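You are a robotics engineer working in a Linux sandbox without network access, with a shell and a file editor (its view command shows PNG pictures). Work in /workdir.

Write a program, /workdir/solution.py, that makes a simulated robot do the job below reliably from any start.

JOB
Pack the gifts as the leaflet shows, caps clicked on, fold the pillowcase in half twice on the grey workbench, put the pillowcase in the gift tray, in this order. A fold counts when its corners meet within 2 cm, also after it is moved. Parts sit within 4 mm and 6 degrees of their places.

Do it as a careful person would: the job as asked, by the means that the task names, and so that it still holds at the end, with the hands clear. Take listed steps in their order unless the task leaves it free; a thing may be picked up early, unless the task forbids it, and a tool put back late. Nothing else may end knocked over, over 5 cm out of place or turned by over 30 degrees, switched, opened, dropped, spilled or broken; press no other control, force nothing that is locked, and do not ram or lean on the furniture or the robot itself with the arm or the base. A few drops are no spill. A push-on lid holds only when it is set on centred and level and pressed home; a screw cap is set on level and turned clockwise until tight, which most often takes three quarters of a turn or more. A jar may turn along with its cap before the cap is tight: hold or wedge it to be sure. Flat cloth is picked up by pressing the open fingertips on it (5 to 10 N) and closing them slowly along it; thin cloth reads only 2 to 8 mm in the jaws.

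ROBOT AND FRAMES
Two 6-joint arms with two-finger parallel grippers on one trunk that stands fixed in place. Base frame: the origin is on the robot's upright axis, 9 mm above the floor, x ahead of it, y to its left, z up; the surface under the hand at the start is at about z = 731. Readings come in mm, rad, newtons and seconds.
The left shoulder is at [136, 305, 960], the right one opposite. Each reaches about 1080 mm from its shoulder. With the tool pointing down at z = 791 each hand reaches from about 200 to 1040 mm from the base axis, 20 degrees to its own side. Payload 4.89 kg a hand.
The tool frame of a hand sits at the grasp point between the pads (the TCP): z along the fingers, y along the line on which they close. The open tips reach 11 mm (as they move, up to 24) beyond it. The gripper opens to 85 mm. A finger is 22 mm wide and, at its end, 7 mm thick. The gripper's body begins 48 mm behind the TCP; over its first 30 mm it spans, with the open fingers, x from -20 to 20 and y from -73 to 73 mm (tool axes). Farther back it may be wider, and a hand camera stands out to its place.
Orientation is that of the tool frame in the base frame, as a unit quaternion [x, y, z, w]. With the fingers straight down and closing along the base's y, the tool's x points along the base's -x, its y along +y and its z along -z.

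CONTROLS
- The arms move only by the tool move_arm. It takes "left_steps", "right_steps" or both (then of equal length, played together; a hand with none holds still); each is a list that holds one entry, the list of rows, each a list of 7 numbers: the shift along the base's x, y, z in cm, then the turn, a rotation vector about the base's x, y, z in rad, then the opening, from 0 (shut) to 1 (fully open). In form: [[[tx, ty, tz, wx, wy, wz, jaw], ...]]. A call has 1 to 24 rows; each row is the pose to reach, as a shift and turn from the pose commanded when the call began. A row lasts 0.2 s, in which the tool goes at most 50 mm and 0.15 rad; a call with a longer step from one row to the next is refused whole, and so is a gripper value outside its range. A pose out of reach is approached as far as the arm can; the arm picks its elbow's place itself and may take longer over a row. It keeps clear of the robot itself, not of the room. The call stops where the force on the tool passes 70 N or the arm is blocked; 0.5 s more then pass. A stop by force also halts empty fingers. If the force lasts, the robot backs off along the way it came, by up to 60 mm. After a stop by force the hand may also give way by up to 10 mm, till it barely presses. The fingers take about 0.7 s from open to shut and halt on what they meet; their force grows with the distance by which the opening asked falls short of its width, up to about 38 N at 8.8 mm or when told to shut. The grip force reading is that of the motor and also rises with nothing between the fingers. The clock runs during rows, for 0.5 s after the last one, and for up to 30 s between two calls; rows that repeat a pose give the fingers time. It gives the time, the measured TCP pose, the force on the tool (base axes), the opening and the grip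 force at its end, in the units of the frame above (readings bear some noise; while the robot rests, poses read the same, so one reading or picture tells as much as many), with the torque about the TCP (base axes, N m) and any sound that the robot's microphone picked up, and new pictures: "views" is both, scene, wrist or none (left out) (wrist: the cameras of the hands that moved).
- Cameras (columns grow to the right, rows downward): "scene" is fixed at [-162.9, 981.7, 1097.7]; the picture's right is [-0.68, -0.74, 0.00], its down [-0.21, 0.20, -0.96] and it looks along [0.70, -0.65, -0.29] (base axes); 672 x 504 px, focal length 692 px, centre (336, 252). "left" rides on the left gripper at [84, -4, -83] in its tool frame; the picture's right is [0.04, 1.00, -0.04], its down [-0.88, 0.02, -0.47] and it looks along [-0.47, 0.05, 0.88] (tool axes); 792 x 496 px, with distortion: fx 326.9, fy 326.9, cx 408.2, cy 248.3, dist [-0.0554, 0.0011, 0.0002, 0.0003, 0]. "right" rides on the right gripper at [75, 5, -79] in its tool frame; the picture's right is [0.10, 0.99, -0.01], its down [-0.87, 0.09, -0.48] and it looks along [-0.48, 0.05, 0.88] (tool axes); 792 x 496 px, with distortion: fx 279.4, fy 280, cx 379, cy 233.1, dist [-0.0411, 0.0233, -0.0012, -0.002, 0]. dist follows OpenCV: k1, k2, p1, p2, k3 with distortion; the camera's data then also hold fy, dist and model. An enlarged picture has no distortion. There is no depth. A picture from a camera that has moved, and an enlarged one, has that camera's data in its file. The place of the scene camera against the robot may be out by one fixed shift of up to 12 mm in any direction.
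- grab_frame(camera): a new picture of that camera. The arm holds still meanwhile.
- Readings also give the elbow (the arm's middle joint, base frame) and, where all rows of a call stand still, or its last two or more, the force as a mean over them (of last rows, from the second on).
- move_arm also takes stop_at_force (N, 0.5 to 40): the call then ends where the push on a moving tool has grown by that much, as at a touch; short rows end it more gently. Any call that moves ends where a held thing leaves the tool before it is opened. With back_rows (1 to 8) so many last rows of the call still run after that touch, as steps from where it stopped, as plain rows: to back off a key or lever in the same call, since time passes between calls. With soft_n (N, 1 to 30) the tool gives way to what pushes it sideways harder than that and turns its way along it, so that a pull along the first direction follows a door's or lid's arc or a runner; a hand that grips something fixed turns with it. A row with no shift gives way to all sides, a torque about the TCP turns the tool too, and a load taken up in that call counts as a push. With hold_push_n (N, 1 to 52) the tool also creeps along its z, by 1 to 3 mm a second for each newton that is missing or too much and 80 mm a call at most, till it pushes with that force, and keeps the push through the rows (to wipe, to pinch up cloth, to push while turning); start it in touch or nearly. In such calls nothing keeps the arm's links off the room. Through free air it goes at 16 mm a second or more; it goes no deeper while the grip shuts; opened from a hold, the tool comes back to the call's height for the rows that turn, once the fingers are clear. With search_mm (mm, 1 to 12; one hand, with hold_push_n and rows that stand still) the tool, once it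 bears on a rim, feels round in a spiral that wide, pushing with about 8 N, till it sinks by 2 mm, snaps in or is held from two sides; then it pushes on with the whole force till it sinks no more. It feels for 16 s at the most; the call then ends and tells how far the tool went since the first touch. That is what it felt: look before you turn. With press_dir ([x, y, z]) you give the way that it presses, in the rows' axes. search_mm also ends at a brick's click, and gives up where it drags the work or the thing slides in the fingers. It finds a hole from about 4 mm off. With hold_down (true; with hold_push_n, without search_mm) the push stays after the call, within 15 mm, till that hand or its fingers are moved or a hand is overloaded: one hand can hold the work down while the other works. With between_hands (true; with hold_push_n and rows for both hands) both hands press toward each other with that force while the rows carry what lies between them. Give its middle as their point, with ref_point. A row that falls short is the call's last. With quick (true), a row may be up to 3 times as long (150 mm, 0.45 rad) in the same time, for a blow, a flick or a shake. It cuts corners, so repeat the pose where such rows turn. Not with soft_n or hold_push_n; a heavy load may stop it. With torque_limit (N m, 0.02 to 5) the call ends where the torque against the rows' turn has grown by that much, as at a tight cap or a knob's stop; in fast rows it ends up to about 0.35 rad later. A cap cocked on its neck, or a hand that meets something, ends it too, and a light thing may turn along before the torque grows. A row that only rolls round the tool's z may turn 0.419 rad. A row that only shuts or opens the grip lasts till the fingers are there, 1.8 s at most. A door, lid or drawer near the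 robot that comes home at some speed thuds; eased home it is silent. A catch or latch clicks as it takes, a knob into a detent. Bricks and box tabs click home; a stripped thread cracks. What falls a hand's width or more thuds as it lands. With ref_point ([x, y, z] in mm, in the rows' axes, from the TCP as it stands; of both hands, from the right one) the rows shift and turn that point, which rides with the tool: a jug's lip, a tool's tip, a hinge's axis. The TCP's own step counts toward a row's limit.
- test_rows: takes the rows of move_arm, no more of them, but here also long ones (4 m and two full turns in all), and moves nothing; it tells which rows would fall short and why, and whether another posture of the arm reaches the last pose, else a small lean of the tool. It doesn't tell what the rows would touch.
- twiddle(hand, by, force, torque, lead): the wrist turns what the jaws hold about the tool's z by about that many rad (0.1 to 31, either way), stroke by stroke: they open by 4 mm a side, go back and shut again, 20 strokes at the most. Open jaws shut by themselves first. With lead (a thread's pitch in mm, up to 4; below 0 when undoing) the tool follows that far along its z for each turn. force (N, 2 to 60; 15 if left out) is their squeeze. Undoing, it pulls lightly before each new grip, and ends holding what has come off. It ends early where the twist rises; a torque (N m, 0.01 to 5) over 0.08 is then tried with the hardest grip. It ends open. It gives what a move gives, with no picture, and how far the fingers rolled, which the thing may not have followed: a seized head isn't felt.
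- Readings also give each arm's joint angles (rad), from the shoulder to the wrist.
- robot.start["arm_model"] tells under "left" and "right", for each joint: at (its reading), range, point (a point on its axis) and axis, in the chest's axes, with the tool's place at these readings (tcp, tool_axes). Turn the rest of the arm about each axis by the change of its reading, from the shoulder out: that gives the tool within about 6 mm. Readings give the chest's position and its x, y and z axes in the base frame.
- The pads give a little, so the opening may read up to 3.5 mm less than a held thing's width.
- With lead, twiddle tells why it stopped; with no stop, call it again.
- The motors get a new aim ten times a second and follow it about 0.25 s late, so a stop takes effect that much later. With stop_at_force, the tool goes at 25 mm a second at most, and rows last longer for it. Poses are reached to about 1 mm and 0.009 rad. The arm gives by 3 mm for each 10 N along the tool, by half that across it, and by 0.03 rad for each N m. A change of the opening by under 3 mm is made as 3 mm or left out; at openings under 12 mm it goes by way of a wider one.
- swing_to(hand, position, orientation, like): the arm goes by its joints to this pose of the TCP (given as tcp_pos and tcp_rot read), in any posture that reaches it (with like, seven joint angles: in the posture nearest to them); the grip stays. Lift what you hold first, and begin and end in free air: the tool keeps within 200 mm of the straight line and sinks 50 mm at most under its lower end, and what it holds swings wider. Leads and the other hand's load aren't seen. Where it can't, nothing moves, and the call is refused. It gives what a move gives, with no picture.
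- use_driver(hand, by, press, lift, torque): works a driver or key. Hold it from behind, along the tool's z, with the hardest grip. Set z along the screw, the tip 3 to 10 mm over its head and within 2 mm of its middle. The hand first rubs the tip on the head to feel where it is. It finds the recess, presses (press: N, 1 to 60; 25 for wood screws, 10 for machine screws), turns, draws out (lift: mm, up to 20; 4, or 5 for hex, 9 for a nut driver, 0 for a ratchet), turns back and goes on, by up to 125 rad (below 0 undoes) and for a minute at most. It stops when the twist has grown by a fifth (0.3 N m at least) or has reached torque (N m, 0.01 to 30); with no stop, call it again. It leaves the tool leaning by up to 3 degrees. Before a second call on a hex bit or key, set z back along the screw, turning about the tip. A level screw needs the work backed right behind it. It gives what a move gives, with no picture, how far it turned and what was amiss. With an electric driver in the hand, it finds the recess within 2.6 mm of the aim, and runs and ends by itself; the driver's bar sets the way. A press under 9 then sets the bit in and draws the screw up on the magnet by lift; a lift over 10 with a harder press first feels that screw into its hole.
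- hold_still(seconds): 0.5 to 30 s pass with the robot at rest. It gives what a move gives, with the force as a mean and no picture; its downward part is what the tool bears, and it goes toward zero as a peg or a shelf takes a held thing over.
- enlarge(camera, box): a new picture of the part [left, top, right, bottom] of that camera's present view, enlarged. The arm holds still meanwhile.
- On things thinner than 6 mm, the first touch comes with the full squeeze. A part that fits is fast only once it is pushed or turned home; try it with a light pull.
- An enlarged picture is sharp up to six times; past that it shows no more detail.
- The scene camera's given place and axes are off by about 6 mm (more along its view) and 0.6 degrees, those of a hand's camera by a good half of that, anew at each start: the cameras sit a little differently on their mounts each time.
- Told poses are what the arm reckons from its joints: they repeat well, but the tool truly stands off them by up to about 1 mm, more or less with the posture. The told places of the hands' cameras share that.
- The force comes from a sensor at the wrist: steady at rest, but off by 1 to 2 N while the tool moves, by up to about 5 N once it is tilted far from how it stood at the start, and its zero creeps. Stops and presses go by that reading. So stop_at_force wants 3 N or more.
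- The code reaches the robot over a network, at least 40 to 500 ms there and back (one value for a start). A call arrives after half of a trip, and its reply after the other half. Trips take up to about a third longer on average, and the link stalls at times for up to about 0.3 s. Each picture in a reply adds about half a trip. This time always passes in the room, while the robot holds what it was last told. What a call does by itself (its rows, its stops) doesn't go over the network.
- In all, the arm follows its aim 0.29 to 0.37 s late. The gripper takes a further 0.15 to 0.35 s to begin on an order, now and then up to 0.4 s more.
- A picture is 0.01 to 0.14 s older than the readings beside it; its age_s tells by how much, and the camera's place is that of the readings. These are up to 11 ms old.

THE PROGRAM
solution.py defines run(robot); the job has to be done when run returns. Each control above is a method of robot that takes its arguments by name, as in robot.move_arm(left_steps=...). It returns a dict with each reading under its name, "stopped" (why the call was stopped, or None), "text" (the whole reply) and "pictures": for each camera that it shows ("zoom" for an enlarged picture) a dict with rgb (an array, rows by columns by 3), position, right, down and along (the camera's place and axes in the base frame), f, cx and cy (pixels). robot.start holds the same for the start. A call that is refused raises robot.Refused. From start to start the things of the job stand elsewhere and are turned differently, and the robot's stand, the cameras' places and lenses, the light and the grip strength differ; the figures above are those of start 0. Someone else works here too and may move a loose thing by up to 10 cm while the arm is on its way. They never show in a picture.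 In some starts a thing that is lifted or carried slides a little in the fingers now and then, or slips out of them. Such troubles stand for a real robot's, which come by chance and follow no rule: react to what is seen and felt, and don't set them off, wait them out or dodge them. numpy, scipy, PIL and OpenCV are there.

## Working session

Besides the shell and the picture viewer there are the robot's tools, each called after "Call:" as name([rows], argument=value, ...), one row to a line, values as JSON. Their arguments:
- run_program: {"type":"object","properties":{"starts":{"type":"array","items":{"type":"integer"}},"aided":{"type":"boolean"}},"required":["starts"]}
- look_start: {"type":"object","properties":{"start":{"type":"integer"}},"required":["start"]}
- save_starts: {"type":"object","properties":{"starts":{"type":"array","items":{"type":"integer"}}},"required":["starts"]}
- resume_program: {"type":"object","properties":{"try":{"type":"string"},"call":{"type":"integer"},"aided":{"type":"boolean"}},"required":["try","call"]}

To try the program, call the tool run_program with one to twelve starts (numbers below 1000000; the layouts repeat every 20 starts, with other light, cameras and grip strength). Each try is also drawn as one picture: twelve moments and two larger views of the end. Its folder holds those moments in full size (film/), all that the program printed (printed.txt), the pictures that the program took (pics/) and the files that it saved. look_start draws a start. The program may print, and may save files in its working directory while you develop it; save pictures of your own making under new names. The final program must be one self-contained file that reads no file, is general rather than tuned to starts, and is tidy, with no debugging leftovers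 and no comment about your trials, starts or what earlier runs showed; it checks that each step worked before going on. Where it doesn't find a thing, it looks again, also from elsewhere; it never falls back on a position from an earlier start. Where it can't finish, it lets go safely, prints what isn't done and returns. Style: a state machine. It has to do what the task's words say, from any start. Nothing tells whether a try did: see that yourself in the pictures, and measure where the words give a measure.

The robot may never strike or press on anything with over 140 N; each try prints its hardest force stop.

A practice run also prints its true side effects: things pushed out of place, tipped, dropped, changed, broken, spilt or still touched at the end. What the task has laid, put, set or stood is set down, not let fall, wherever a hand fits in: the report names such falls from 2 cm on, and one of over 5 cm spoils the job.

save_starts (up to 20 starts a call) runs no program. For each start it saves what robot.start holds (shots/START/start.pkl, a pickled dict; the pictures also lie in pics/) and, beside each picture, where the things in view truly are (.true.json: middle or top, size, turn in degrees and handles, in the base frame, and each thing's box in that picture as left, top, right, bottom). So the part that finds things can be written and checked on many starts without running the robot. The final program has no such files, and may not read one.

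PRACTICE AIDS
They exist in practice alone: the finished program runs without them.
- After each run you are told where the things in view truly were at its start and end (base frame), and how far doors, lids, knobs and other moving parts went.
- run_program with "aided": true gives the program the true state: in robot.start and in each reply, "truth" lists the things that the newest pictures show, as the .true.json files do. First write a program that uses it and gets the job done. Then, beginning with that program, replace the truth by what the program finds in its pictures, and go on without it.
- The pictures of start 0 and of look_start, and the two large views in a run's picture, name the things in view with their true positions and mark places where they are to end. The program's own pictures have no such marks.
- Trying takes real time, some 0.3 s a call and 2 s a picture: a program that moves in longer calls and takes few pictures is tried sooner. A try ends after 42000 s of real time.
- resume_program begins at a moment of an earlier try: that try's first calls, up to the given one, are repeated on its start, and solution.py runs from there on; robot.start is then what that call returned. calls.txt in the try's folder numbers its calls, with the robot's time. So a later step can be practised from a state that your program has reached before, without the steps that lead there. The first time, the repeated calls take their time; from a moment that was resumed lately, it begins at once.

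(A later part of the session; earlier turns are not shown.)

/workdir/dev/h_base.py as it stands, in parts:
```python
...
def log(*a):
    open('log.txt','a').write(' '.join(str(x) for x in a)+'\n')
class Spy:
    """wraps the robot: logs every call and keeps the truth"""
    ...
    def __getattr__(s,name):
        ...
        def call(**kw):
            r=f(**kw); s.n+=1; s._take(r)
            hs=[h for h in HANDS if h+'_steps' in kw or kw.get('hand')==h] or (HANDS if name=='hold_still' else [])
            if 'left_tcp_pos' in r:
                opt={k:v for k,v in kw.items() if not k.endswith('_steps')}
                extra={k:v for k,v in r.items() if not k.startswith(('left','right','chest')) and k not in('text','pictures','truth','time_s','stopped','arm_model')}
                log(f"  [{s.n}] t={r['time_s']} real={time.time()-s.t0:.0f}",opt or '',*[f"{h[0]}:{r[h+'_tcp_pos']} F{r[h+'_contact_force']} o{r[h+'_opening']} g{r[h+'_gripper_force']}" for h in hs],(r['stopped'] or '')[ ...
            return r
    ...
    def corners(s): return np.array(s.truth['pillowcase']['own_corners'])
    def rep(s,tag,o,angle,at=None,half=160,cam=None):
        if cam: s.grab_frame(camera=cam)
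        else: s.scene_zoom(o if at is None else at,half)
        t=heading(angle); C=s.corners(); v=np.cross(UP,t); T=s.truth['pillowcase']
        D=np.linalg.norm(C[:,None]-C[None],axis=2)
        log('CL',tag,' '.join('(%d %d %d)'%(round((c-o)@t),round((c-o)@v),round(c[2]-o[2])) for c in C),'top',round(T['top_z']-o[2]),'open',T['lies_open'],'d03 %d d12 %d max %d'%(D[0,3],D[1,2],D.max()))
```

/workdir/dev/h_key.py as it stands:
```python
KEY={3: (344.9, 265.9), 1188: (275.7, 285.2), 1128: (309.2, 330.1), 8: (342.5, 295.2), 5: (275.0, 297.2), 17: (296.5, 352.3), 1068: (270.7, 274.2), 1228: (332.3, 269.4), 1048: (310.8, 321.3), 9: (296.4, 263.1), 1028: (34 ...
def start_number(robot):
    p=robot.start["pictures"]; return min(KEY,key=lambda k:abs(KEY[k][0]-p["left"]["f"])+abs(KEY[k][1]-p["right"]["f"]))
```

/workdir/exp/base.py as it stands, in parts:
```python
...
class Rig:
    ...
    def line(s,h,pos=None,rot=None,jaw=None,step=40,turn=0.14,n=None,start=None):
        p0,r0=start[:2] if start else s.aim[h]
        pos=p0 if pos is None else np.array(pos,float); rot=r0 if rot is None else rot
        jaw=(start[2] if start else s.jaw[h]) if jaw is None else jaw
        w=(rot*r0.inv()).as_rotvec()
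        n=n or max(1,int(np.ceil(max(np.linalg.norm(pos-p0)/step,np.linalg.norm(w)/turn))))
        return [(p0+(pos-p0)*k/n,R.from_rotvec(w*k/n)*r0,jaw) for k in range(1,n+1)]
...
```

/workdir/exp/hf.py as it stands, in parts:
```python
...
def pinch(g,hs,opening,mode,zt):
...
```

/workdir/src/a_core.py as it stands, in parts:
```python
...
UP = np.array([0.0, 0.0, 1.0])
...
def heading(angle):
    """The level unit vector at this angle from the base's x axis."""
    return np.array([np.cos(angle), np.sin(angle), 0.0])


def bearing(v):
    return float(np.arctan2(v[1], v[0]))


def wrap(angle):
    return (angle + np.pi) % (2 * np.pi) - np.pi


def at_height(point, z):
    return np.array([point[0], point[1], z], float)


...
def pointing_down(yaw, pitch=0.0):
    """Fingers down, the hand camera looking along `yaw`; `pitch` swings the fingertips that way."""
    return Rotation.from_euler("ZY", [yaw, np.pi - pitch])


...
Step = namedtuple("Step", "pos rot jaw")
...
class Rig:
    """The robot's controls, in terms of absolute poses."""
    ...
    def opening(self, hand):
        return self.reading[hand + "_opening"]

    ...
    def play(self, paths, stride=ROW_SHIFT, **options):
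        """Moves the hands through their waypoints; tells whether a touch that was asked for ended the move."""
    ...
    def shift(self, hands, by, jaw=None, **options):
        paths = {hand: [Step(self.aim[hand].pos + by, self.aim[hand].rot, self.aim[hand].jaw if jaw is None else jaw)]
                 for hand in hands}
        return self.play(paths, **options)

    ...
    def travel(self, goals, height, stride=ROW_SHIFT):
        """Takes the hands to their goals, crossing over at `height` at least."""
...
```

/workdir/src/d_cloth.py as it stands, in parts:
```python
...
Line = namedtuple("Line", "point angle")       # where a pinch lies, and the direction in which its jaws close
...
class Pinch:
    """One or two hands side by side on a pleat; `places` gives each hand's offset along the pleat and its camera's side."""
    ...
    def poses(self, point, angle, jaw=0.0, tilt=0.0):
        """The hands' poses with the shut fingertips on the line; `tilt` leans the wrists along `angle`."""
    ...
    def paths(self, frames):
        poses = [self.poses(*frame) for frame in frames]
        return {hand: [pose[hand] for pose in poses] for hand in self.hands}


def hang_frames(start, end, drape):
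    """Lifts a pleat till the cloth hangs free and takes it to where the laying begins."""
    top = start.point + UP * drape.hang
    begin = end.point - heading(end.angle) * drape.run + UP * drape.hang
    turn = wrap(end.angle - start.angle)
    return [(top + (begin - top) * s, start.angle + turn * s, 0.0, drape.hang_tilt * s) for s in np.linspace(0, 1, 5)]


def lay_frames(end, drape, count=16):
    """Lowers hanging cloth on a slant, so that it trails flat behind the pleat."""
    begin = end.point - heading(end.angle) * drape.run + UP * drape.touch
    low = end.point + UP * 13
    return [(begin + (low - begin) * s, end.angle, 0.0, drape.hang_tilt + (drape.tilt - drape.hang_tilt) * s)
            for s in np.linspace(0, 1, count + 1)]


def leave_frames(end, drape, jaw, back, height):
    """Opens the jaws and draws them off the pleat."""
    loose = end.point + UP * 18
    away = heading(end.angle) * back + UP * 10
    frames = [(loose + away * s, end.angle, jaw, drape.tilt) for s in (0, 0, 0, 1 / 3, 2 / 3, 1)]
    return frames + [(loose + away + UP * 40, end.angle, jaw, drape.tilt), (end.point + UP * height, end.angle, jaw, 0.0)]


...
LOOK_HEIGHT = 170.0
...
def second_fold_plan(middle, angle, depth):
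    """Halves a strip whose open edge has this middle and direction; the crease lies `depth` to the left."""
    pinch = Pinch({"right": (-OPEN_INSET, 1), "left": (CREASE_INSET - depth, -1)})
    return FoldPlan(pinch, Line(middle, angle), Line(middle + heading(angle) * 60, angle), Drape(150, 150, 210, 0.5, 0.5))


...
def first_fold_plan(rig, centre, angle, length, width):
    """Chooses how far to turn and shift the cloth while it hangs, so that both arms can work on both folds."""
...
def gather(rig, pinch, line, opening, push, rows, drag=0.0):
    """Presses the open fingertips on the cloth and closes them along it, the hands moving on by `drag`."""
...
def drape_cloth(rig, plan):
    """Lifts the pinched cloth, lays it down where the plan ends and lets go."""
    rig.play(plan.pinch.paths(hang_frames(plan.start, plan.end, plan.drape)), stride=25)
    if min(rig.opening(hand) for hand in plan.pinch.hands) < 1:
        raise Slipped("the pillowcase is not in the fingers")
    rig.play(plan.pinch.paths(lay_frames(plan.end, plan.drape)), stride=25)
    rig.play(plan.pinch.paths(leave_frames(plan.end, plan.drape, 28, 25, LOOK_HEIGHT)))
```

View /workdir/v/a.jpg

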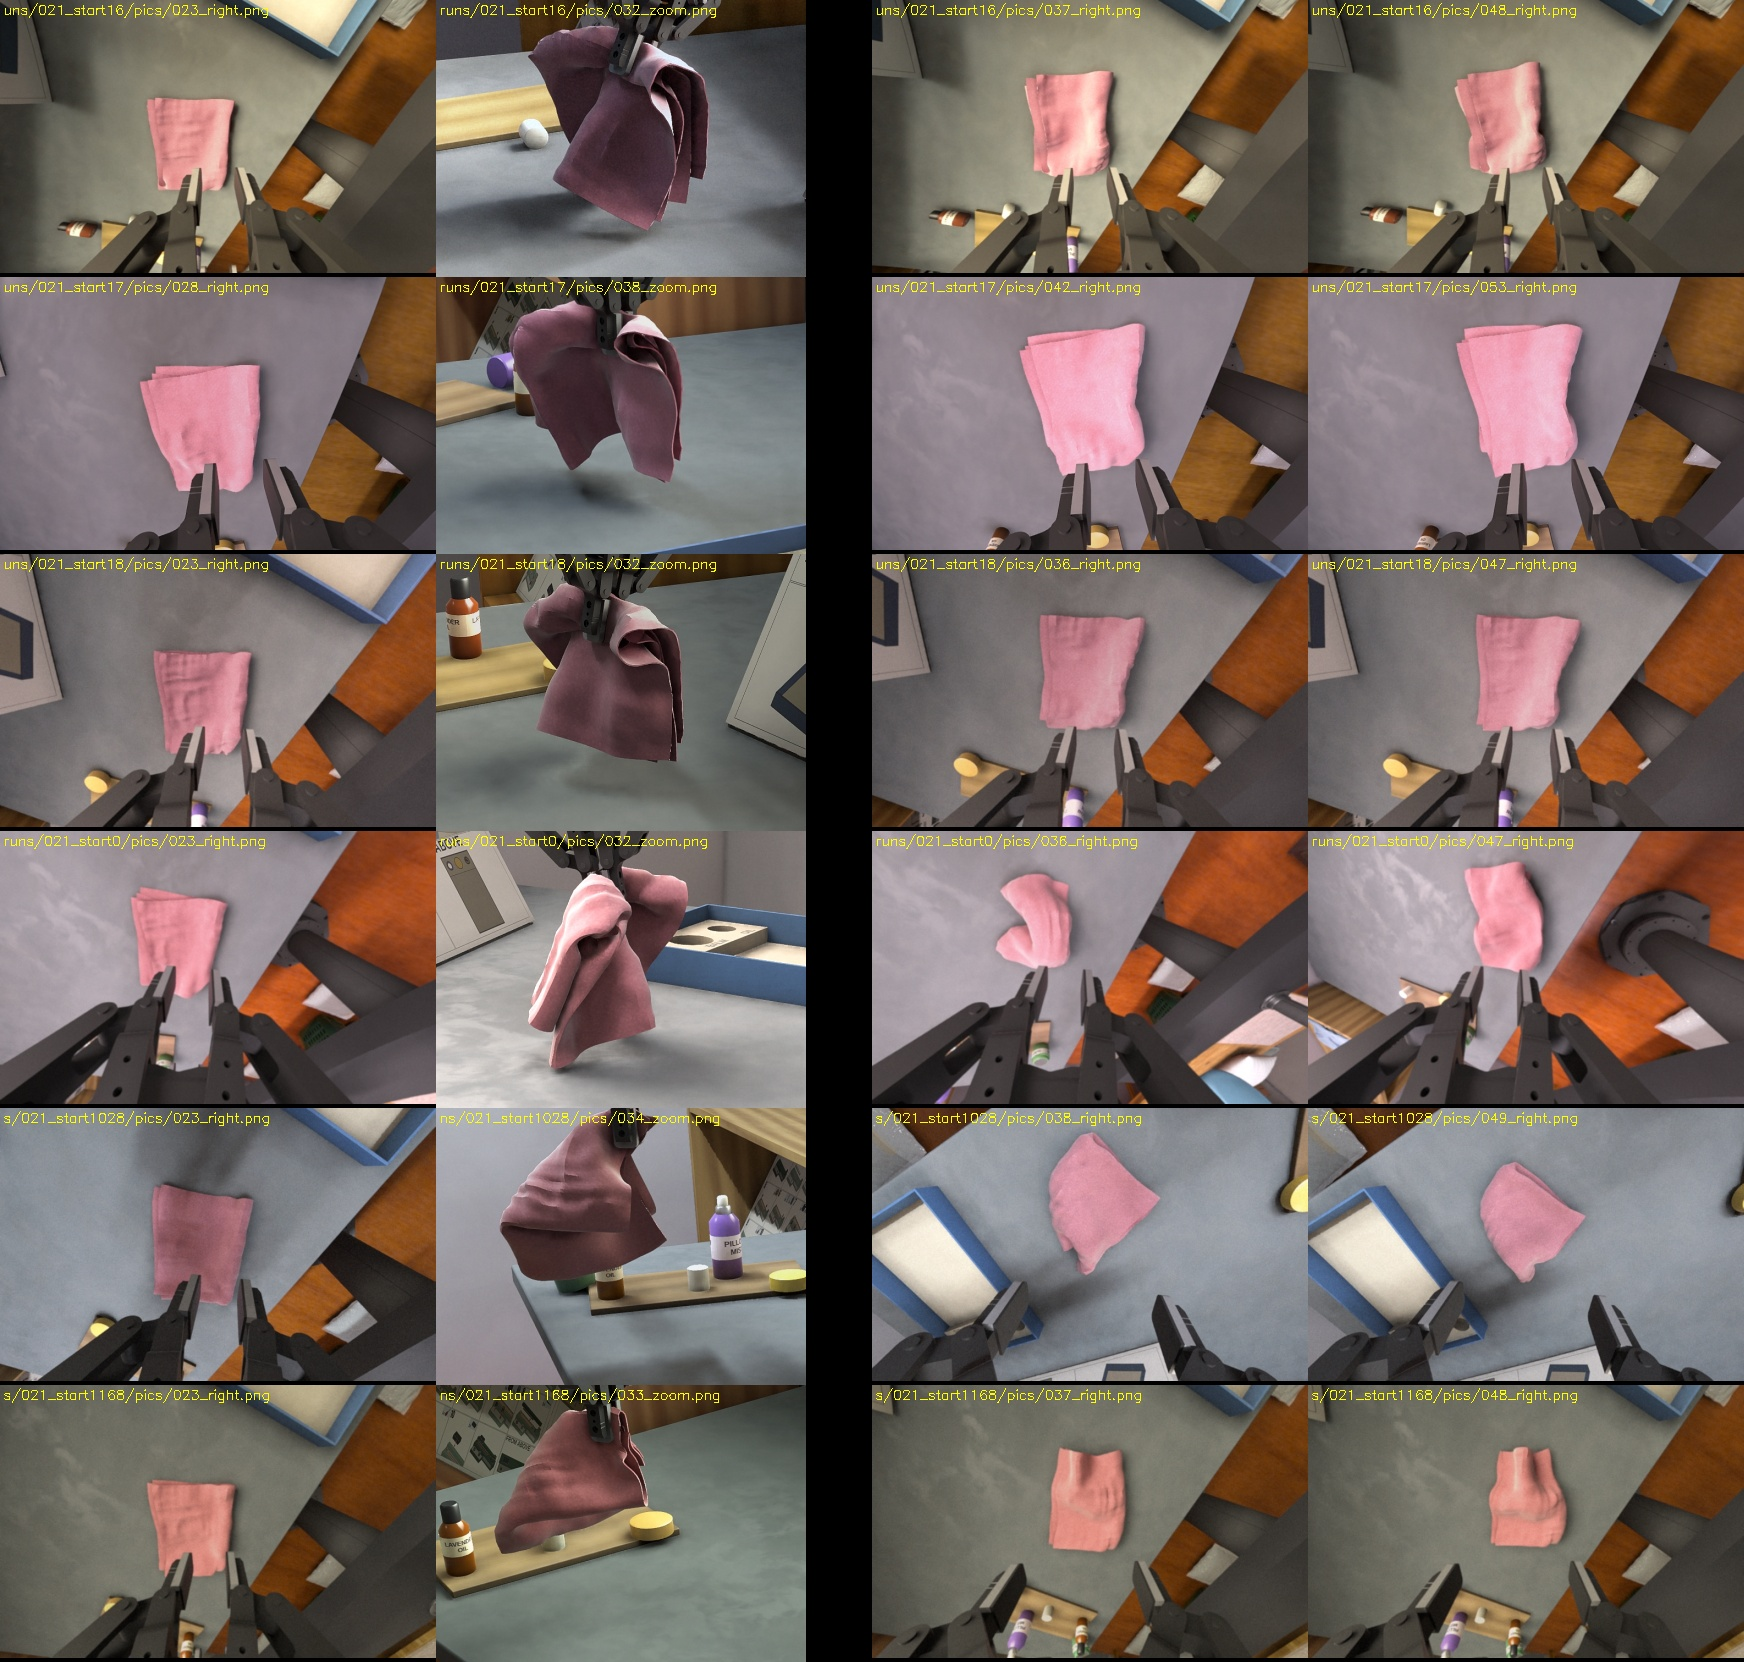

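```bash
cd /workdir && sed -i "s/ o{r\[h+'_opening'\]} g/ T{r[h+'_wrist_torque']} o{r[h+'_opening']} g/" dev/h_base.py && cat >> src/d_cloth.py <<'EOF'


def spread(rig, pinch, line, opening, push, rows):
    """Sets a pinched pleat down and flattens it by opening the fingertips on the cloth."""
    start = pinch.poses(line.point + UP * 10, line.angle)
    rig.play({hand: [step] for hand, step in start.items()}, stride=12)
    rig.play({hand: [step] * 4 + [step._replace(jaw=opening * k / rows) for k in range(1, rows + 1)]
              for hand, step in start.items()}, hold_push_n=push)
    rig.shift(pinch.hands, UP * 30)
EOF
cat > dev/h_c3.py <<'EOF'
def fold1(spy,rig):
    T=spy.truth
    zt=T['grey workbench_top']['top'][2]; C=spy.corners(); c=at_height(C.mean(0),zt); a=bearing(C[2]+C[3]-C[0]-C[1])
    plan,m=first_fold_plan(rig,c,a,403,302); log('plan',round(m),round(np.degrees(wrap(plan.end.angle-plan.start.angle))))
    rig.travel(plan.pinch.poses(c+UP*100,plan.start.angle,48),zt+250)
    gather(rig,plan.pinch,plan.start,48,8,1); drape_cloth(rig,plan)
    spy.grab_frame(camera='right')
    return zt,a
def strip_line(spy,zt,off=-2):
    C=spy.corners(); A,B=(C[0]+C[3])/2,(C[1]+C[2])/2
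    if A[0]>B[0]: A,B=B,A
    t=bearing(A-B); return at_height((A+B)/2,zt)+heading(t)*off,t
def run(robot):
    spy=Spy(robot); rig=Rig(spy); k=start_number(robot)
    V={16:(6,6,35,175,(90,85,1)),0:(10,6,35,175,(90,70,1)),14:(14,4,35,175,(70,85,1)),17:(10,2,35,175,(70,70,1)),2:(10,4,22,150,(90,85,0)),18:(6,4,22,150,(70,70,0)),
       7:(10,4,35,175,(50,85,1)),9:(14,4,35,175,(50,70,1)),12:(10,4,50,190,(100,85,1)),1028:(10,4,50,190,(80,60,1)),1068:(14,4,22,150,(80,78,1)),1088:(6,2,35,175,(50,78,0))}[k]
    log('CL',V); F,n,a0,b0,(ta,tw,rev)=V
    zt,a=fold1(spy,rig)
    for trial in range(4):
        mid,t=strip_line(spy,zt)
        plan=second_fold_plan(mid,t,206.5); P=Pinch({'right':(-a0,1),'left':(-b0,-1)}); plan=plan._replace(pinch=P)
        rig.travel(P.poses(mid+UP*100,t,75),zt+100)
        spy.rep('flat',mid,t,cam='left')
        gather(rig,P,plan.start,75,F,n); J=[rig.opening(h) for h in P.hands]
        rig.play(P.paths([(mid+UP*55,t)]),stride=15,views='wrist')
        spy.rep('pleat %s %s'%(J,[rig.opening(h) for h in P.hands]),mid,t,mid-heading(t+np.pi/2)*100+UP*20,170)
        C=spy.corners()-mid; v=heading(t+np.pi/2); L=(C[0]+C[3]-C[1]-C[2])@v/2; D=C.sum(0)@heading(t)/2
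        log('CL   L %.0f D %.0f'%(L,D))
        if trial==3 or (trial>0 and abs(L)<5 and abs(D)<8 and rig.opening('right')<7): break
        spread(rig,P,plan.start,75,6,2); rig.play(P.paths([(mid+UP*100,t,75)])); spy.grab_frame(camera='right')
    rig.play(P.paths(hang_frames(plan.start,plan.end,plan.drape)),stride=25)
    rig.play(P.paths(lay_frames(plan.end,plan.drape)),stride=25)
    rig.play(P.paths(leave_frames(plan.end,plan.drape,28,25,LOOK_HEIGHT)))
    spy.rep('f2',plan.end.point,t,cam='right')
    rig.travel({'left':Step(np.array([380,430,zt+300.]),pointing_down(0),85)},zt+200)
    for cyc in range(2):
        C=at_height(spy.corners().mean(0),zt)
        P=Pinch({'right':(-ta,1)}); L=Line(C+heading(t)*70,t)
        rig.travel(P.poses(L.point+UP*100,t,tw),zt+120)
        gather(rig,P,L,tw,8,3)
        E=Line(L.point+heading(t)*20,t+(.3 if cyc else -.3))
        rig.play(P.paths([(L.point+UP*110,t),(E.point+UP*110,E.angle)]),stride=20); t=E.angle
        if not cyc: spy.rep('tent %.1f'%rig.opening('right'),E.point,t,rig.aim['right'].pos-UP*60)
        if rev: spread(rig,P,E,tw,6,2)
        else: rig.play(P.paths([(E.point+UP*12,t)]+[(E.point+UP*12,t,85)]*2),stride=12)
        rig.play(P.paths([(E.point+UP*170,t,85)]))
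        spy.rep('laid',E.point,t,cam='right')
EOF
cat src/a_core.py src/d_cloth.py dev/h_base.py dev/h_key.py dev/h_c3.py > solution.py
```

```text
(no output)
```

Call:
run_program(starts=[16,0,14,17,2,18,7,9,12,1028,1068,1088], aided=true)

```text
start 16: the program ran to its end; ended at 145 s after 53 calls; force stops 0; side effects: none; picture: runs/022_start16/film.png
truly, at the start (base frame, mm): pillow mist bottle middle [500.0, 292.0, 807.0], turned 131.0 degrees; sleep balm jar middle [496.0, 410.0, 771.0], turned -48.0 degrees; lavender oil bottle middle [802.0, 256.0, 764.0], turned 86.0 degrees; white spray cap middle [669.0, 210.0, 761.0], turned -8.0 degrees; balm lid middle [579.0, 331.0, 765.0], turned -3.0 degrees; pillowcase middle [607.0, -11.0, 750.0], its own corners [[432.0, 180.0, 750.0], [378.0, -117.0, 750.0], [774.0, -194.0, 751.0], [828.0, 102.0, 750.0]], 100% lying open; grey workbench top [773.0, -71.0, 749.0], turned -100.0 degrees; gift tray top [486.0, -361.0, 753.0], turned -100.0 degrees; small gift board middle [621.0, 310.0, 753.0], turned -92.0 degrees; gift tray middle [524.0, -367.0, 768.0], turned -100.0 degrees
truly, at the end (base frame, mm): pillow mist bottle middle [500.0, 292.0, 807.0], turned 131.0 degrees; sleep balm jar middle [496.0, 410.0, 771.0], turned -48.0 degrees; lavender oil bottle middle [802.0, 256.0, 764.0], turned 86.0 degrees; white spray cap middle [669.0, 210.0, 761.0], turned -8.0 degrees; balm lid middle [579.0, 331.0, 765.0], turned -3.0 degrees; pillowcase middle [466.0, -39.0, 768.0], its own corners [[564.0, -96.0, 750.0], [532.0, -66.0, 750.0], [488.0, -94.0, 750.0], [555.0, -104.0, 752.0]], 18% lying open; grey workbench top [773.0, -71.0, 749.0], turned -100.0 degrees; gift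 tray top [486.0, -361.0, 753.0], turned -100.0 degrees; small gift board middle [621.0, 310.0, 753.0], turned -92.0 degrees; gift tray middle [524.0, -367.0, 768.0], turned -100.0 degrees

start 0: the program ran to its end; ended at 164 s after 77 calls; force stops 0; side effects: none; picture: runs/022_start0/film.png
truly, at the start (base frame, mm): pillow mist bottle middle [692.0, 629.0, 791.0], turned -49.0 degrees; sleep balm jar middle [500.0, 507.0, 761.0], turned 4.0 degrees; lavender oil bottle middle [606.0, 560.0, 779.0], turned 139.0 degrees; white spray cap middle [718.0, 522.0, 753.0], turned -111.0 degrees; balm lid middle [599.0, 443.0, 747.0], turned 126.0 degrees; pillowcase middle [688.0, 191.0, 731.0], its own corners [[452.0, 298.0, 732.0], [520.0, 4.0, 732.0], [914.0, 90.0, 733.0], [846.0, 383.0, 732.0]], 100% lying open; grey workbench top [865.0, 203.0, 731.0], turned -76.0 degrees; gift tray top [715.0, -178.0, 735.0], turned -76.0 degrees; small gift board middle [616.0, 522.0, 735.0], turned -65.0 degrees
truly, at the end (base frame, mm): pillow mist bottle middle [692.0, 629.0, 791.0], turned -49.0 degrees; sleep balm jar middle [500.0, 507.0, 761.0], turned 4.0 degrees; lavender oil bottle middle [606.0, 560.0, 779.0], turned 139.0 degrees; white spray cap middle [718.0, 522.0, 753.0], turned -111.0 degrees; balm lid middle [599.0, 443.0, 747.0], turned 126.0 degrees; pillowcase middle [543.0, 141.0, 746.0], its own corners [[608.0, 76.0, 732.0], [594.0, 79.0, 733.0], [584.0, 67.0, 732.0], [625.0, 123.0, 756.0]], 15% lying open; grey workbench top [865.0, 203.0, 731.0], turned -76.0 degrees; small gift board middle [616.0, 522.0, 735.0], turned -65.0 degrees; gift tray middle [753.0, -169.0, 751.0], turned -76.0 degrees

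start 14: the program ran to its end; ended at 158 s after 77 calls; force stops 0; side effects: gt case on the floor; picture: runs/022_start14/film.png
truly, at the start (base frame, mm): pillow mist bottle middle [717.0, 475.0, 809.0], turned 6.0 degrees; sleep balm jar middle [439.0, 389.0, 776.0], turned 74.0 degrees; lavender oil bottle middle [626.0, 459.0, 797.0], turned 33.0 degrees; white spray cap middle [514.0, 507.0, 772.0], turned -22.0 degrees; balm lid middle [444.0, 532.0, 766.0], turned -106.0 degrees; pillowcase middle [692.0, 160.0, 750.0], its own corners [[456.0, 266.0, 750.0], [524.0, -27.0, 750.0], [917.0, 59.0, 752.0], [849.0, 353.0, 750.0]], 100% lying open; grey workbench top [868.0, 172.0, 750.0], turned -76.0 degrees; gift tray top [720.0, -208.0, 753.0], turned -76.0 degrees; small gift board middle [574.0, 502.0, 754.0], turned -77.0 degrees; gift tray middle [758.0, -199.0, 769.0], turned -76.0 degrees
truly, at the end (base frame, mm): pillow mist bottle middle [717.0, 475.0, 809.0], turned 6.0 degrees; sleep balm jar middle [439.0, 389.0, 776.0], turned 74.0 degrees; lavender oil bottle middle [626.0, 459.0, 797.0], turned 33.0 degrees; white spray cap middle [514.0, 507.0, 772.0], turned -22.0 degrees; balm lid middle [444.0, 532.0, 766.0], turned -106.0 degrees; pillowcase middle [438.0, 93.0, 33.0], its own corners [[490.0, 162.0, 10.0], [387.0, 105.0, 18.0], [515.0, 64.0, 16.0], [463.0, 74.0, 10.0]], 16% lying open; grey workbench top [868.0, 172.0, 750.0], turned -76.0 degrees; small gift board middle [574.0, 502.0, 754.0], turned -77.0 degrees

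start 17: the program ran to its end; ended at 115 s after 53 calls; force stops 0; side effects: none; picture: runs/022_start17/film.png
truly, at the start (base frame, mm): pillow mist bottle middle [664.0, 523.0, 754.0], turned 122.0 degrees; sleep balm jar middle [415.0, 399.0, 766.0], turned 150.0 degrees; lavender oil bottle middle [636.0, 381.0, 776.0], turned 119.0 degrees; white spray cap middle [501.0, 461.0, 758.0], turned 21.0 degrees; balm lid middle [451.0, 310.0, 751.0], turned -104.0 degrees; pillowcase middle [603.0, 79.0, 735.0], its own corners [[378.0, 207.0, 736.0], [419.0, -92.0, 736.0], [818.0, -43.0, 737.0], [778.0, 256.0, 736.0]], 100% lying open; grey workbench top [780.0, 75.0, 735.0], turned -82.0 degrees; gift tray top [594.0, -291.0, 739.0], turned -82.0 degrees; small gift board middle [494.0, 405.0, 739.0], turned -60.0 degrees; gift tray middle [635.0, -285.0, 755.0], turned -82.0 degrees; gift set leaflet middle [1017.0, -106.0, 862.0], turned -73.0 degrees
truly, at the end (base frame, mm): pillow mist bottle middle [664.0, 523.0, 754.0], turned 122.0 degrees; sleep balm jar middle [415.0, 399.0, 766.0], turned 150.0 degrees; lavender oil bottle middle [636.0, 381.0, 776.0], turned 119.0 degrees; white spray cap middle [501.0, 461.0, 758.0], turned 21.0 degrees; balm lid middle [451.0, 310.0, 751.0], turned -104.0 degrees; pillowcase middle [481.0, 41.0, 753.0], its own corners [[588.0, -4.0, 736.0], [489.0, -31.0, 735.0], [488.0, -51.0, 738.0], [578.0, -13.0, 737.0]], 20% lying open; grey workbench top [780.0, 75.0, 735.0], turned -82.0 degrees; gift tray top [594.0, -291.0, 739.0], turned -82.0 degrees; small gift board middle [494.0, 405.0, 739.0], turned -60.0 degrees; gift tray middle [635.0, -285.0, 755.0], turned -82.0 degrees

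start 2: the program ran to its end; ended at 166 s after 73 calls; force stops 0; side effects: gt case on the floor; picture: runs/022_start2/film.png
truly, at the start (base frame, mm): pillow mist bottle middle [635.0, 298.0, 797.0], turned -36.0 degrees; sleep balm jar middle [423.0, 363.0, 765.0], turned 90.0 degrees; lavender oil bottle middle [471.0, 255.0, 786.0], turned 107.0 degrees; white spray cap middle [612.0, 198.0, 761.0], turned 61.0 degrees; balm lid middle [395.0, 218.0, 755.0], turned -38.0 degrees; pillowcase middle [519.0, -63.0, 740.0], its own corners [[335.0, 120.0, 740.0], [295.0, -179.0, 740.0], [694.0, -237.0, 741.0], [734.0, 61.0, 740.0]], 100% lying open; grey workbench top [688.0, -114.0, 739.0], turned -97.0 degrees; gift tray top [415.0, -418.0, 743.0], turned -97.0 degrees; gift set leaflet middle [905.0, -176.0, 870.0], turned -117.0 degrees; small gift board middle [497.0, 267.0, 743.0], turned -97.0 degrees; gift tray middle [453.0, -423.0, 758.0], turned -97.0 degrees
truly, at the end (base frame, mm): pillow mist bottle middle [635.0, 298.0, 797.0], turned -36.0 degrees; sleep balm jar middle [423.0, 363.0, 765.0], turned 90.0 degrees; lavender oil bottle middle [471.0, 255.0, 786.0], turned 107.0 degrees; white spray cap middle [612.0, 198.0, 761.0], turned 61.0 degrees; balm lid middle [395.0, 218.0, 755.0], turned -38.0 degrees; pillowcase middle [282.0, -71.0, 17.0], its own corners [[248.0, -130.0, 74.0], [279.0, -196.0, 0.0], [273.0, -184.0, 0.0], [181.0, -12.0, 73.0]], 22% lying open; grey workbench top [688.0, -114.0, 739.0], turned -97.0 degrees; gift tray top [415.0, -418.0, 743.0], turned -97.0 degrees; small gift board middle [497.0, 267.0, 743.0], turned -97.0 degrees; gift tray middle [453.0, -423.0, 758.0], turned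 -97.0 degrees

start 18: the program ran to its end; ended at 114 s after 49 calls; force stops 0; side effects: none; picture: runs/022_start18/film.png
truly, at the start (base frame, mm): pillow mist bottle middle [389.0, 251.0, 801.0], turned 31.0 degrees; sleep balm jar middle [364.0, 327.0, 769.0], turned -123.0 degrees; lavender oil bottle middle [548.0, 390.0, 788.0], turned -179.0 degrees; white spray cap middle [478.0, 266.0, 760.0], turned -170.0 degrees; balm lid middle [634.0, 281.0, 753.0], turned -6.0 degrees; pillowcase middle [545.0, 12.0, 737.0], its own corners [[338.0, 168.0, 737.0], [340.0, -134.0, 737.0], [743.0, -136.0, 739.0], [741.0, 165.0, 737.0]], 100% lying open; grey workbench top [720.0, -15.0, 737.0], turned -89.0 degrees; gift tray top [487.0, -354.0, 741.0], turned -89.0 degrees; small gift board middle [504.0, 322.0, 740.0], turned -82.0 degrees; gift tray middle [530.0, -353.0, 758.0], turned -89.0 degrees; gift set leaflet middle [911.0, -74.0, 878.0], turned -71.0 degrees
truly, at the end (base frame, mm): pillow mist bottle middle [389.0, 251.0, 801.0], turned 31.0 degrees; sleep balm jar middle [364.0, 327.0, 769.0], turned -123.0 degrees; lavender oil bottle middle [548.0, 390.0, 788.0], turned -179.0 degrees; white spray cap middle [478.0, 266.0, 760.0], turned -170.0 degrees; balm lid middle [634.0, 281.0, 753.0], turned -6.0 degrees; pillowcase middle [438.0, -47.0, 749.0], its own corners [[457.0, -149.0, 738.0], [430.0, -139.0, 741.0], [412.0, -155.0, 743.0], [511.0, -117.0, 737.0]], 19% lying open; grey workbench top [720.0, -15.0, 737.0], turned -89.0 degrees; gift tray top [487.0, -354.0, 741.0], turned -89.0 degrees; small gift board middle [504.0, 322.0, 740.0], turned -82.0 degrees; gift tray middle [530.0, -353.0, 758.0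], turned -89.0 degrees

start 7: the program ran to its end; ended at 135 s after 54 calls; force stops 0; side effects: none; picture: runs/022_start7/film.png
truly, at the start (base frame, mm): pillow mist bottle middle [569.0, 178.0, 799.0], turned -91.0 degrees; sleep balm jar middle [641.0, 262.0, 775.0], turned 179.0 degrees; lavender oil bottle middle [754.0, 289.0, 793.0], turned 111.0 degrees; white spray cap middle [703.0, 269.0, 766.0], turned -61.0 degrees; balm lid middle [818.0, 185.0, 759.0], turned -177.0 degrees; pillowcase middle [695.0, -99.0, 744.0], its own corners [[519.0, 90.0, 744.0], [468.0, -207.0, 744.0], [864.0, -280.0, 745.0], [915.0, 17.0, 744.0]], 100% lying open; grey workbench top [862.0, -156.0, 743.0], turned -99.0 degrees; gift tray top [575.0, -449.0, 747.0], turned -99.0 degrees; small gift board middle [769.0, 232.0, 747.0], turned -91.0 degrees; gift tray middle [617.0, -456.0, 764.0], turned -99.0 degrees
truly, at the end (base frame, mm): pillow mist bottle middle [569.0, 178.0, 799.0], turned -91.0 degrees; sleep balm jar middle [641.0, 262.0, 775.0], turned 179.0 degrees; lavender oil bottle middle [754.0, 289.0, 793.0], turned 111.0 degrees; white spray cap middle [703.0, 269.0, 766.0], turned -61.0 degrees; balm lid middle [818.0, 185.0, 759.0], turned -177.0 degrees; pillowcase middle [533.0, -123.0, 759.0], its own corners [[498.0, -213.0, 744.0], [561.0, -228.0, 744.0], [510.0, -206.0, 744.0], [512.0, -201.0, 746.0]], 20% lying open; grey workbench top [862.0, -156.0, 743.0], turned -99.0 degrees; gift tray middle [617.0, -456.0, 764.0], turned -99.0 degrees

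start 9: the program ran to its end; ended at 161 s after 78 calls; force stops 0; side effects: none; picture: runs/022_start9/film.png
truly, at the start (base frame, mm): pillow mist bottle middle [771.0, 96.0, 799.0], turned 62.0 degrees; sleep balm jar middle [652.0, 238.0, 776.0], turned 154.0 degrees; lavender oil bottle middle [814.0, 312.0, 760.0], turned 167.0 degrees; white spray cap middle [843.0, 134.0, 767.0], turned 100.0 degrees; balm lid middle [687.0, 149.0, 760.0], turned 57.0 degrees; pillowcase middle [689.0, -140.0, 745.0], its own corners [[530.0, 64.0, 745.0], [453.0, -227.0, 745.0], [841.0, -335.0, 746.0], [918.0, -44.0, 745.0]], 100% lying open; grey workbench top [850.0, -212.0, 744.0], turned -104.0 degrees; gift tray top [538.0, -478.0, 748.0], turned -104.0 degrees; gift tray middle [578.0, -488.0, 765.0], turned -104.0 degrees; small gift board middle [749.0, 192.0, 748.0], turned -104.0 degrees
truly, at the end (base frame, mm): pillow mist bottle middle [771.0, 96.0, 799.0], turned 62.0 degrees; sleep balm jar middle [652.0, 238.0, 776.0], turned 154.0 degrees; lavender oil bottle middle [814.0, 312.0, 760.0], turned 167.0 degrees; white spray cap middle [843.0, 134.0, 767.0], turned 100.0 degrees; balm lid middle [687.0, 149.0, 760.0], turned 57.0 degrees; pillowcase middle [546.0, -149.0, 759.0], its own corners [[513.0, -244.0, 747.0], [560.0, -239.0, 745.0], [533.0, -224.0, 745.0], [526.0, -230.0, 747.0]], 20% lying open; grey workbench top [850.0, -212.0, 744.0], turned -104.0 degrees; gift tray middle [578.0, -488.0, 765.0], turned -104.0 degrees

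start 12: the program ran to its end; ended at 175 s after 77 calls; force stops 0; side effects: none; picture: runs/022_start12/film.png
truly, at the start (base frame, mm): pillow mist bottle middle [539.0, 95.0, 803.0], turned -4.0 degrees; sleep balm jar middle [502.0, 199.0, 772.0], turned 177.0 degrees; lavender oil bottle middle [641.0, 201.0, 790.0], turned -66.0 degrees; white spray cap middle [751.0, 102.0, 763.0], turned -3.0 degrees; balm lid middle [798.0, 147.0, 756.0], turned -66.0 degrees; pillowcase middle [602.0, -167.0, 740.0], its own corners [[441.0, 35.0, 740.0], [367.0, -257.0, 740.0], [756.0, -361.0, 742.0], [830.0, -69.0, 740.0]], 100% lying open; grey workbench top [764.0, -238.0, 740.0], turned -104.0 degrees; gift tray top [453.0, -507.0, 744.0], turned -104.0 degrees; small gift board middle [649.0, 142.0, 744.0], turned -92.0 degrees; gift set leaflet middle [958.0, -319.0, 874.0], turned -104.0 degrees; gift tray middle [495.0, -517.0, 761.0], turned -104.0 degrees
truly, at the end (base frame, mm): pillow mist bottle middle [539.0, 95.0, 803.0], turned -4.0 degrees; sleep balm jar middle [502.0, 199.0, 772.0], turned 177.0 degrees; lavender oil bottle middle [641.0, 201.0, 790.0], turned -66.0 degrees; white spray cap middle [751.0, 102.0, 763.0], turned -3.0 degrees; balm lid middle [798.0, 147.0, 756.0], turned -66.0 degrees; pillowcase middle [490.0, -87.0, 747.0], its own corners [[392.0, -39.0, 700.0], [497.0, -198.0, 740.0], [480.0, -186.0, 742.0], [426.0, -144.0, 740.0]], 30% lying open; grey workbench top [764.0, -238.0, 740.0], turned -104.0 degrees; gift tray top [453.0, -507.0, 744.0], turned -104.0 degrees; small gift board middle [649.0, 142.0, 744.0], turned -92.0 degrees

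start 1028: the program crashed; ended at 123 s after 59 calls; force stops 0; side effects: none; picture: runs/022_start1028/film.png
truly, at the start (base frame, mm): pillow mist bottle middle [598.0, 461.0, 810.0], turned 132.0 degrees; sleep balm jar middle [416.0, 514.0, 777.0], turned -55.0 degrees; lavender oil bottle middle [451.0, 429.0, 798.0], turned -88.0 degrees; white spray cap middle [553.0, 418.0, 772.0], turned -125.0 degrees; balm lid middle [656.0, 378.0, 766.0], turned 75.0 degrees; pillowcase middle [612.0, 130.0, 750.0], its own corners [[399.0, 278.0, 750.0], [412.0, -23.0, 750.0], [815.0, -11.0, 752.0], [802.0, 290.0, 750.0]], 100% lying open; grey workbench top [787.0, 110.0, 750.0], turned -87.0 degrees; gift tray top [570.0, -237.0, 753.0], turned -87.0 degrees; small gift board middle [560.0, 448.0, 754.0], turned -95.0 degrees; gift tray middle [610.0, -235.0, 769.0], turned -87.0 degrees
truly, at the end (base frame, mm): pillow mist bottle middle [598.0, 461.0, 810.0], turned 132.0 degrees; sleep balm jar middle [416.0, 514.0, 777.0], turned -55.0 degrees; lavender oil bottle middle [451.0, 429.0, 798.0], turned -88.0 degrees; white spray cap middle [553.0, 418.0, 772.0], turned -125.0 degrees; balm lid middle [656.0, 378.0, 766.0], turned 75.0 degrees; pillowcase middle [584.0, 112.0, 762.0], its own corners [[619.0, 7.0, 776.0], [619.0, 15.0, 765.0], [615.0, 7.0, 756.0], [586.0, 2.0, 776.0]], 19% lying open; grey workbench top [787.0, 110.0, 750.0], turned -87.0 degrees; gift tray top [570.0, -237.0, 753.0], turned -87.0 degrees; gift tray middle [610.0, -235.0, 769.0], turned -87.0 degrees; small gift board middle [560.0, 448.0, 754.0], turned -95.0 degrees
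Traceback (most recent call last):
  File "solution.py", line 475, in run
    gather(rig,P,L,tw,8,3)
    ~~~~~~^^^^^^^^^^^^^^^^
  File "solution.py", line 376, in gather
    rig.play({hand: [step] * 5 + [Step(step.pos + heading(line.angle) * drag * s, step.rot, opening * (1 - s)) for s in shares]
    ~~~~~~~~^^^^^^^^^^^^^^^^^^^^^^^^^^^^^^^^^^^^^^^^^^^^^^^^^^^^^^^^^^^^^^^^^^^^^^^^^^^^^^^^^^^^^^^^^^^^^^^^^^^^^^^^^^^^^^^^^^^
  File "solution.py", line 198, in play
    raise Slipped("what was held slipped out of the fingers")
<run_path>.Slipped: what was held slipped out of the fingers

start 1068: the program ran to its end; ended at 123 s after 53 calls; force stops 0; side effects: none; picture: runs/022_start1068/film.png
truly, at the start (base frame, mm): pillow mist bottle middle [598.0, 461.0, 810.0], turned 132.0 degrees; sleep balm jar middle [416.0, 514.0, 777.0], turned -55.0 degrees; lavender oil bottle middle [451.0, 429.0, 798.0], turned -88.0 degrees; white spray cap middle [553.0, 418.0, 772.0], turned -125.0 degrees; balm lid middle [656.0, 378.0, 766.0], turned 75.0 degrees; pillowcase middle [612.0, 130.0, 750.0], its own corners [[399.0, 278.0, 750.0], [412.0, -23.0, 750.0], [815.0, -11.0, 752.0], [802.0, 290.0, 750.0]], 100% lying open; grey workbench top [787.0, 110.0, 750.0], turned -87.0 degrees; gift tray top [570.0, -237.0, 753.0], turned -87.0 degrees; small gift board middle [560.0, 448.0, 754.0], turned -95.0 degrees; gift tray middle [610.0, -235.0, 769.0], turned -87.0 degrees
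truly, at the end (base frame, mm): pillow mist bottle middle [598.0, 461.0, 810.0], turned 132.0 degrees; sleep balm jar middle [416.0, 514.0, 777.0], turned -55.0 degrees; lavender oil bottle middle [451.0, 429.0, 798.0], turned -88.0 degrees; white spray cap middle [553.0, 418.0, 772.0], turned -125.0 degrees; balm lid middle [656.0, 378.0, 766.0], turned 75.0 degrees; pillowcase middle [478.0, 70.0, 766.0], its own corners [[539.0, -14.0, 750.0], [520.0, -9.0, 752.0], [511.0, -29.0, 754.0], [580.0, 23.0, 750.0]], 19% lying open; grey workbench top [787.0, 110.0, 750.0], turned -87.0 degrees; gift tray top [570.0, -237.0, 753.0], turned -87.0 degrees; small gift board middle [560.0, 448.0, 754.0], turned -95.0 degrees; gift tray middle [610.0, -235.0, 769.0], turned -87.0 degrees

start 1088: the program ran to its end; ended at 133 s after 61 calls; force stops 0; side effects: none; picture: runs/022_start1088/film.png
truly, at the start (base frame, mm): pillow mist bottle middle [598.0, 461.0, 810.0], turned 132.0 degrees; sleep balm jar middle [416.0, 514.0, 777.0], turned -55.0 degrees; lavender oil bottle middle [451.0, 429.0, 798.0], turned -88.0 degrees; white spray cap middle [553.0, 418.0, 772.0], turned -125.0 degrees; balm lid middle [656.0, 378.0, 766.0], turned 75.0 degrees; pillowcase middle [612.0, 130.0, 750.0], its own corners [[399.0, 278.0, 750.0], [412.0, -23.0, 750.0], [815.0, -11.0, 752.0], [802.0, 290.0, 750.0]], 100% lying open; grey workbench top [787.0, 110.0, 750.0], turned -87.0 degrees; gift tray top [570.0, -237.0, 753.0], turned -87.0 degrees; small gift board middle [560.0, 448.0, 754.0], turned -95.0 degrees; gift tray middle [610.0, -235.0, 769.0], turned -87.0 degrees; gift set leaflet middle [1027.0, -101.0, 891.0], turned -85.0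 degrees
truly, at the end (base frame, mm): pillow mist bottle middle [598.0, 461.0, 810.0], turned 132.0 degrees; sleep balm jar middle [416.0, 514.0, 777.0], turned -55.0 degrees; lavender oil bottle middle [451.0, 429.0, 798.0], turned -88.0 degrees; white spray cap middle [553.0, 418.0, 772.0], turned -125.0 degrees; balm lid middle [656.0, 378.0, 766.0], turned 75.0 degrees; pillowcase middle [433.0, 37.0, 766.0], its own corners [[501.0, -28.0, 750.0], [467.0, -32.0, 750.0], [452.0, -46.0, 758.0], [524.0, 8.0, 750.0]], 15% lying open; grey workbench top [787.0, 110.0, 750.0], turned -87.0 degrees; gift tray top [570.0, -237.0, 753.0], turned -87.0 degrees; small gift board middle [560.0, 448.0, 754.0], turned -95.0 degrees; gift tray middle [610.0, -235.0, 769.0], turned -87.0 degrees
```

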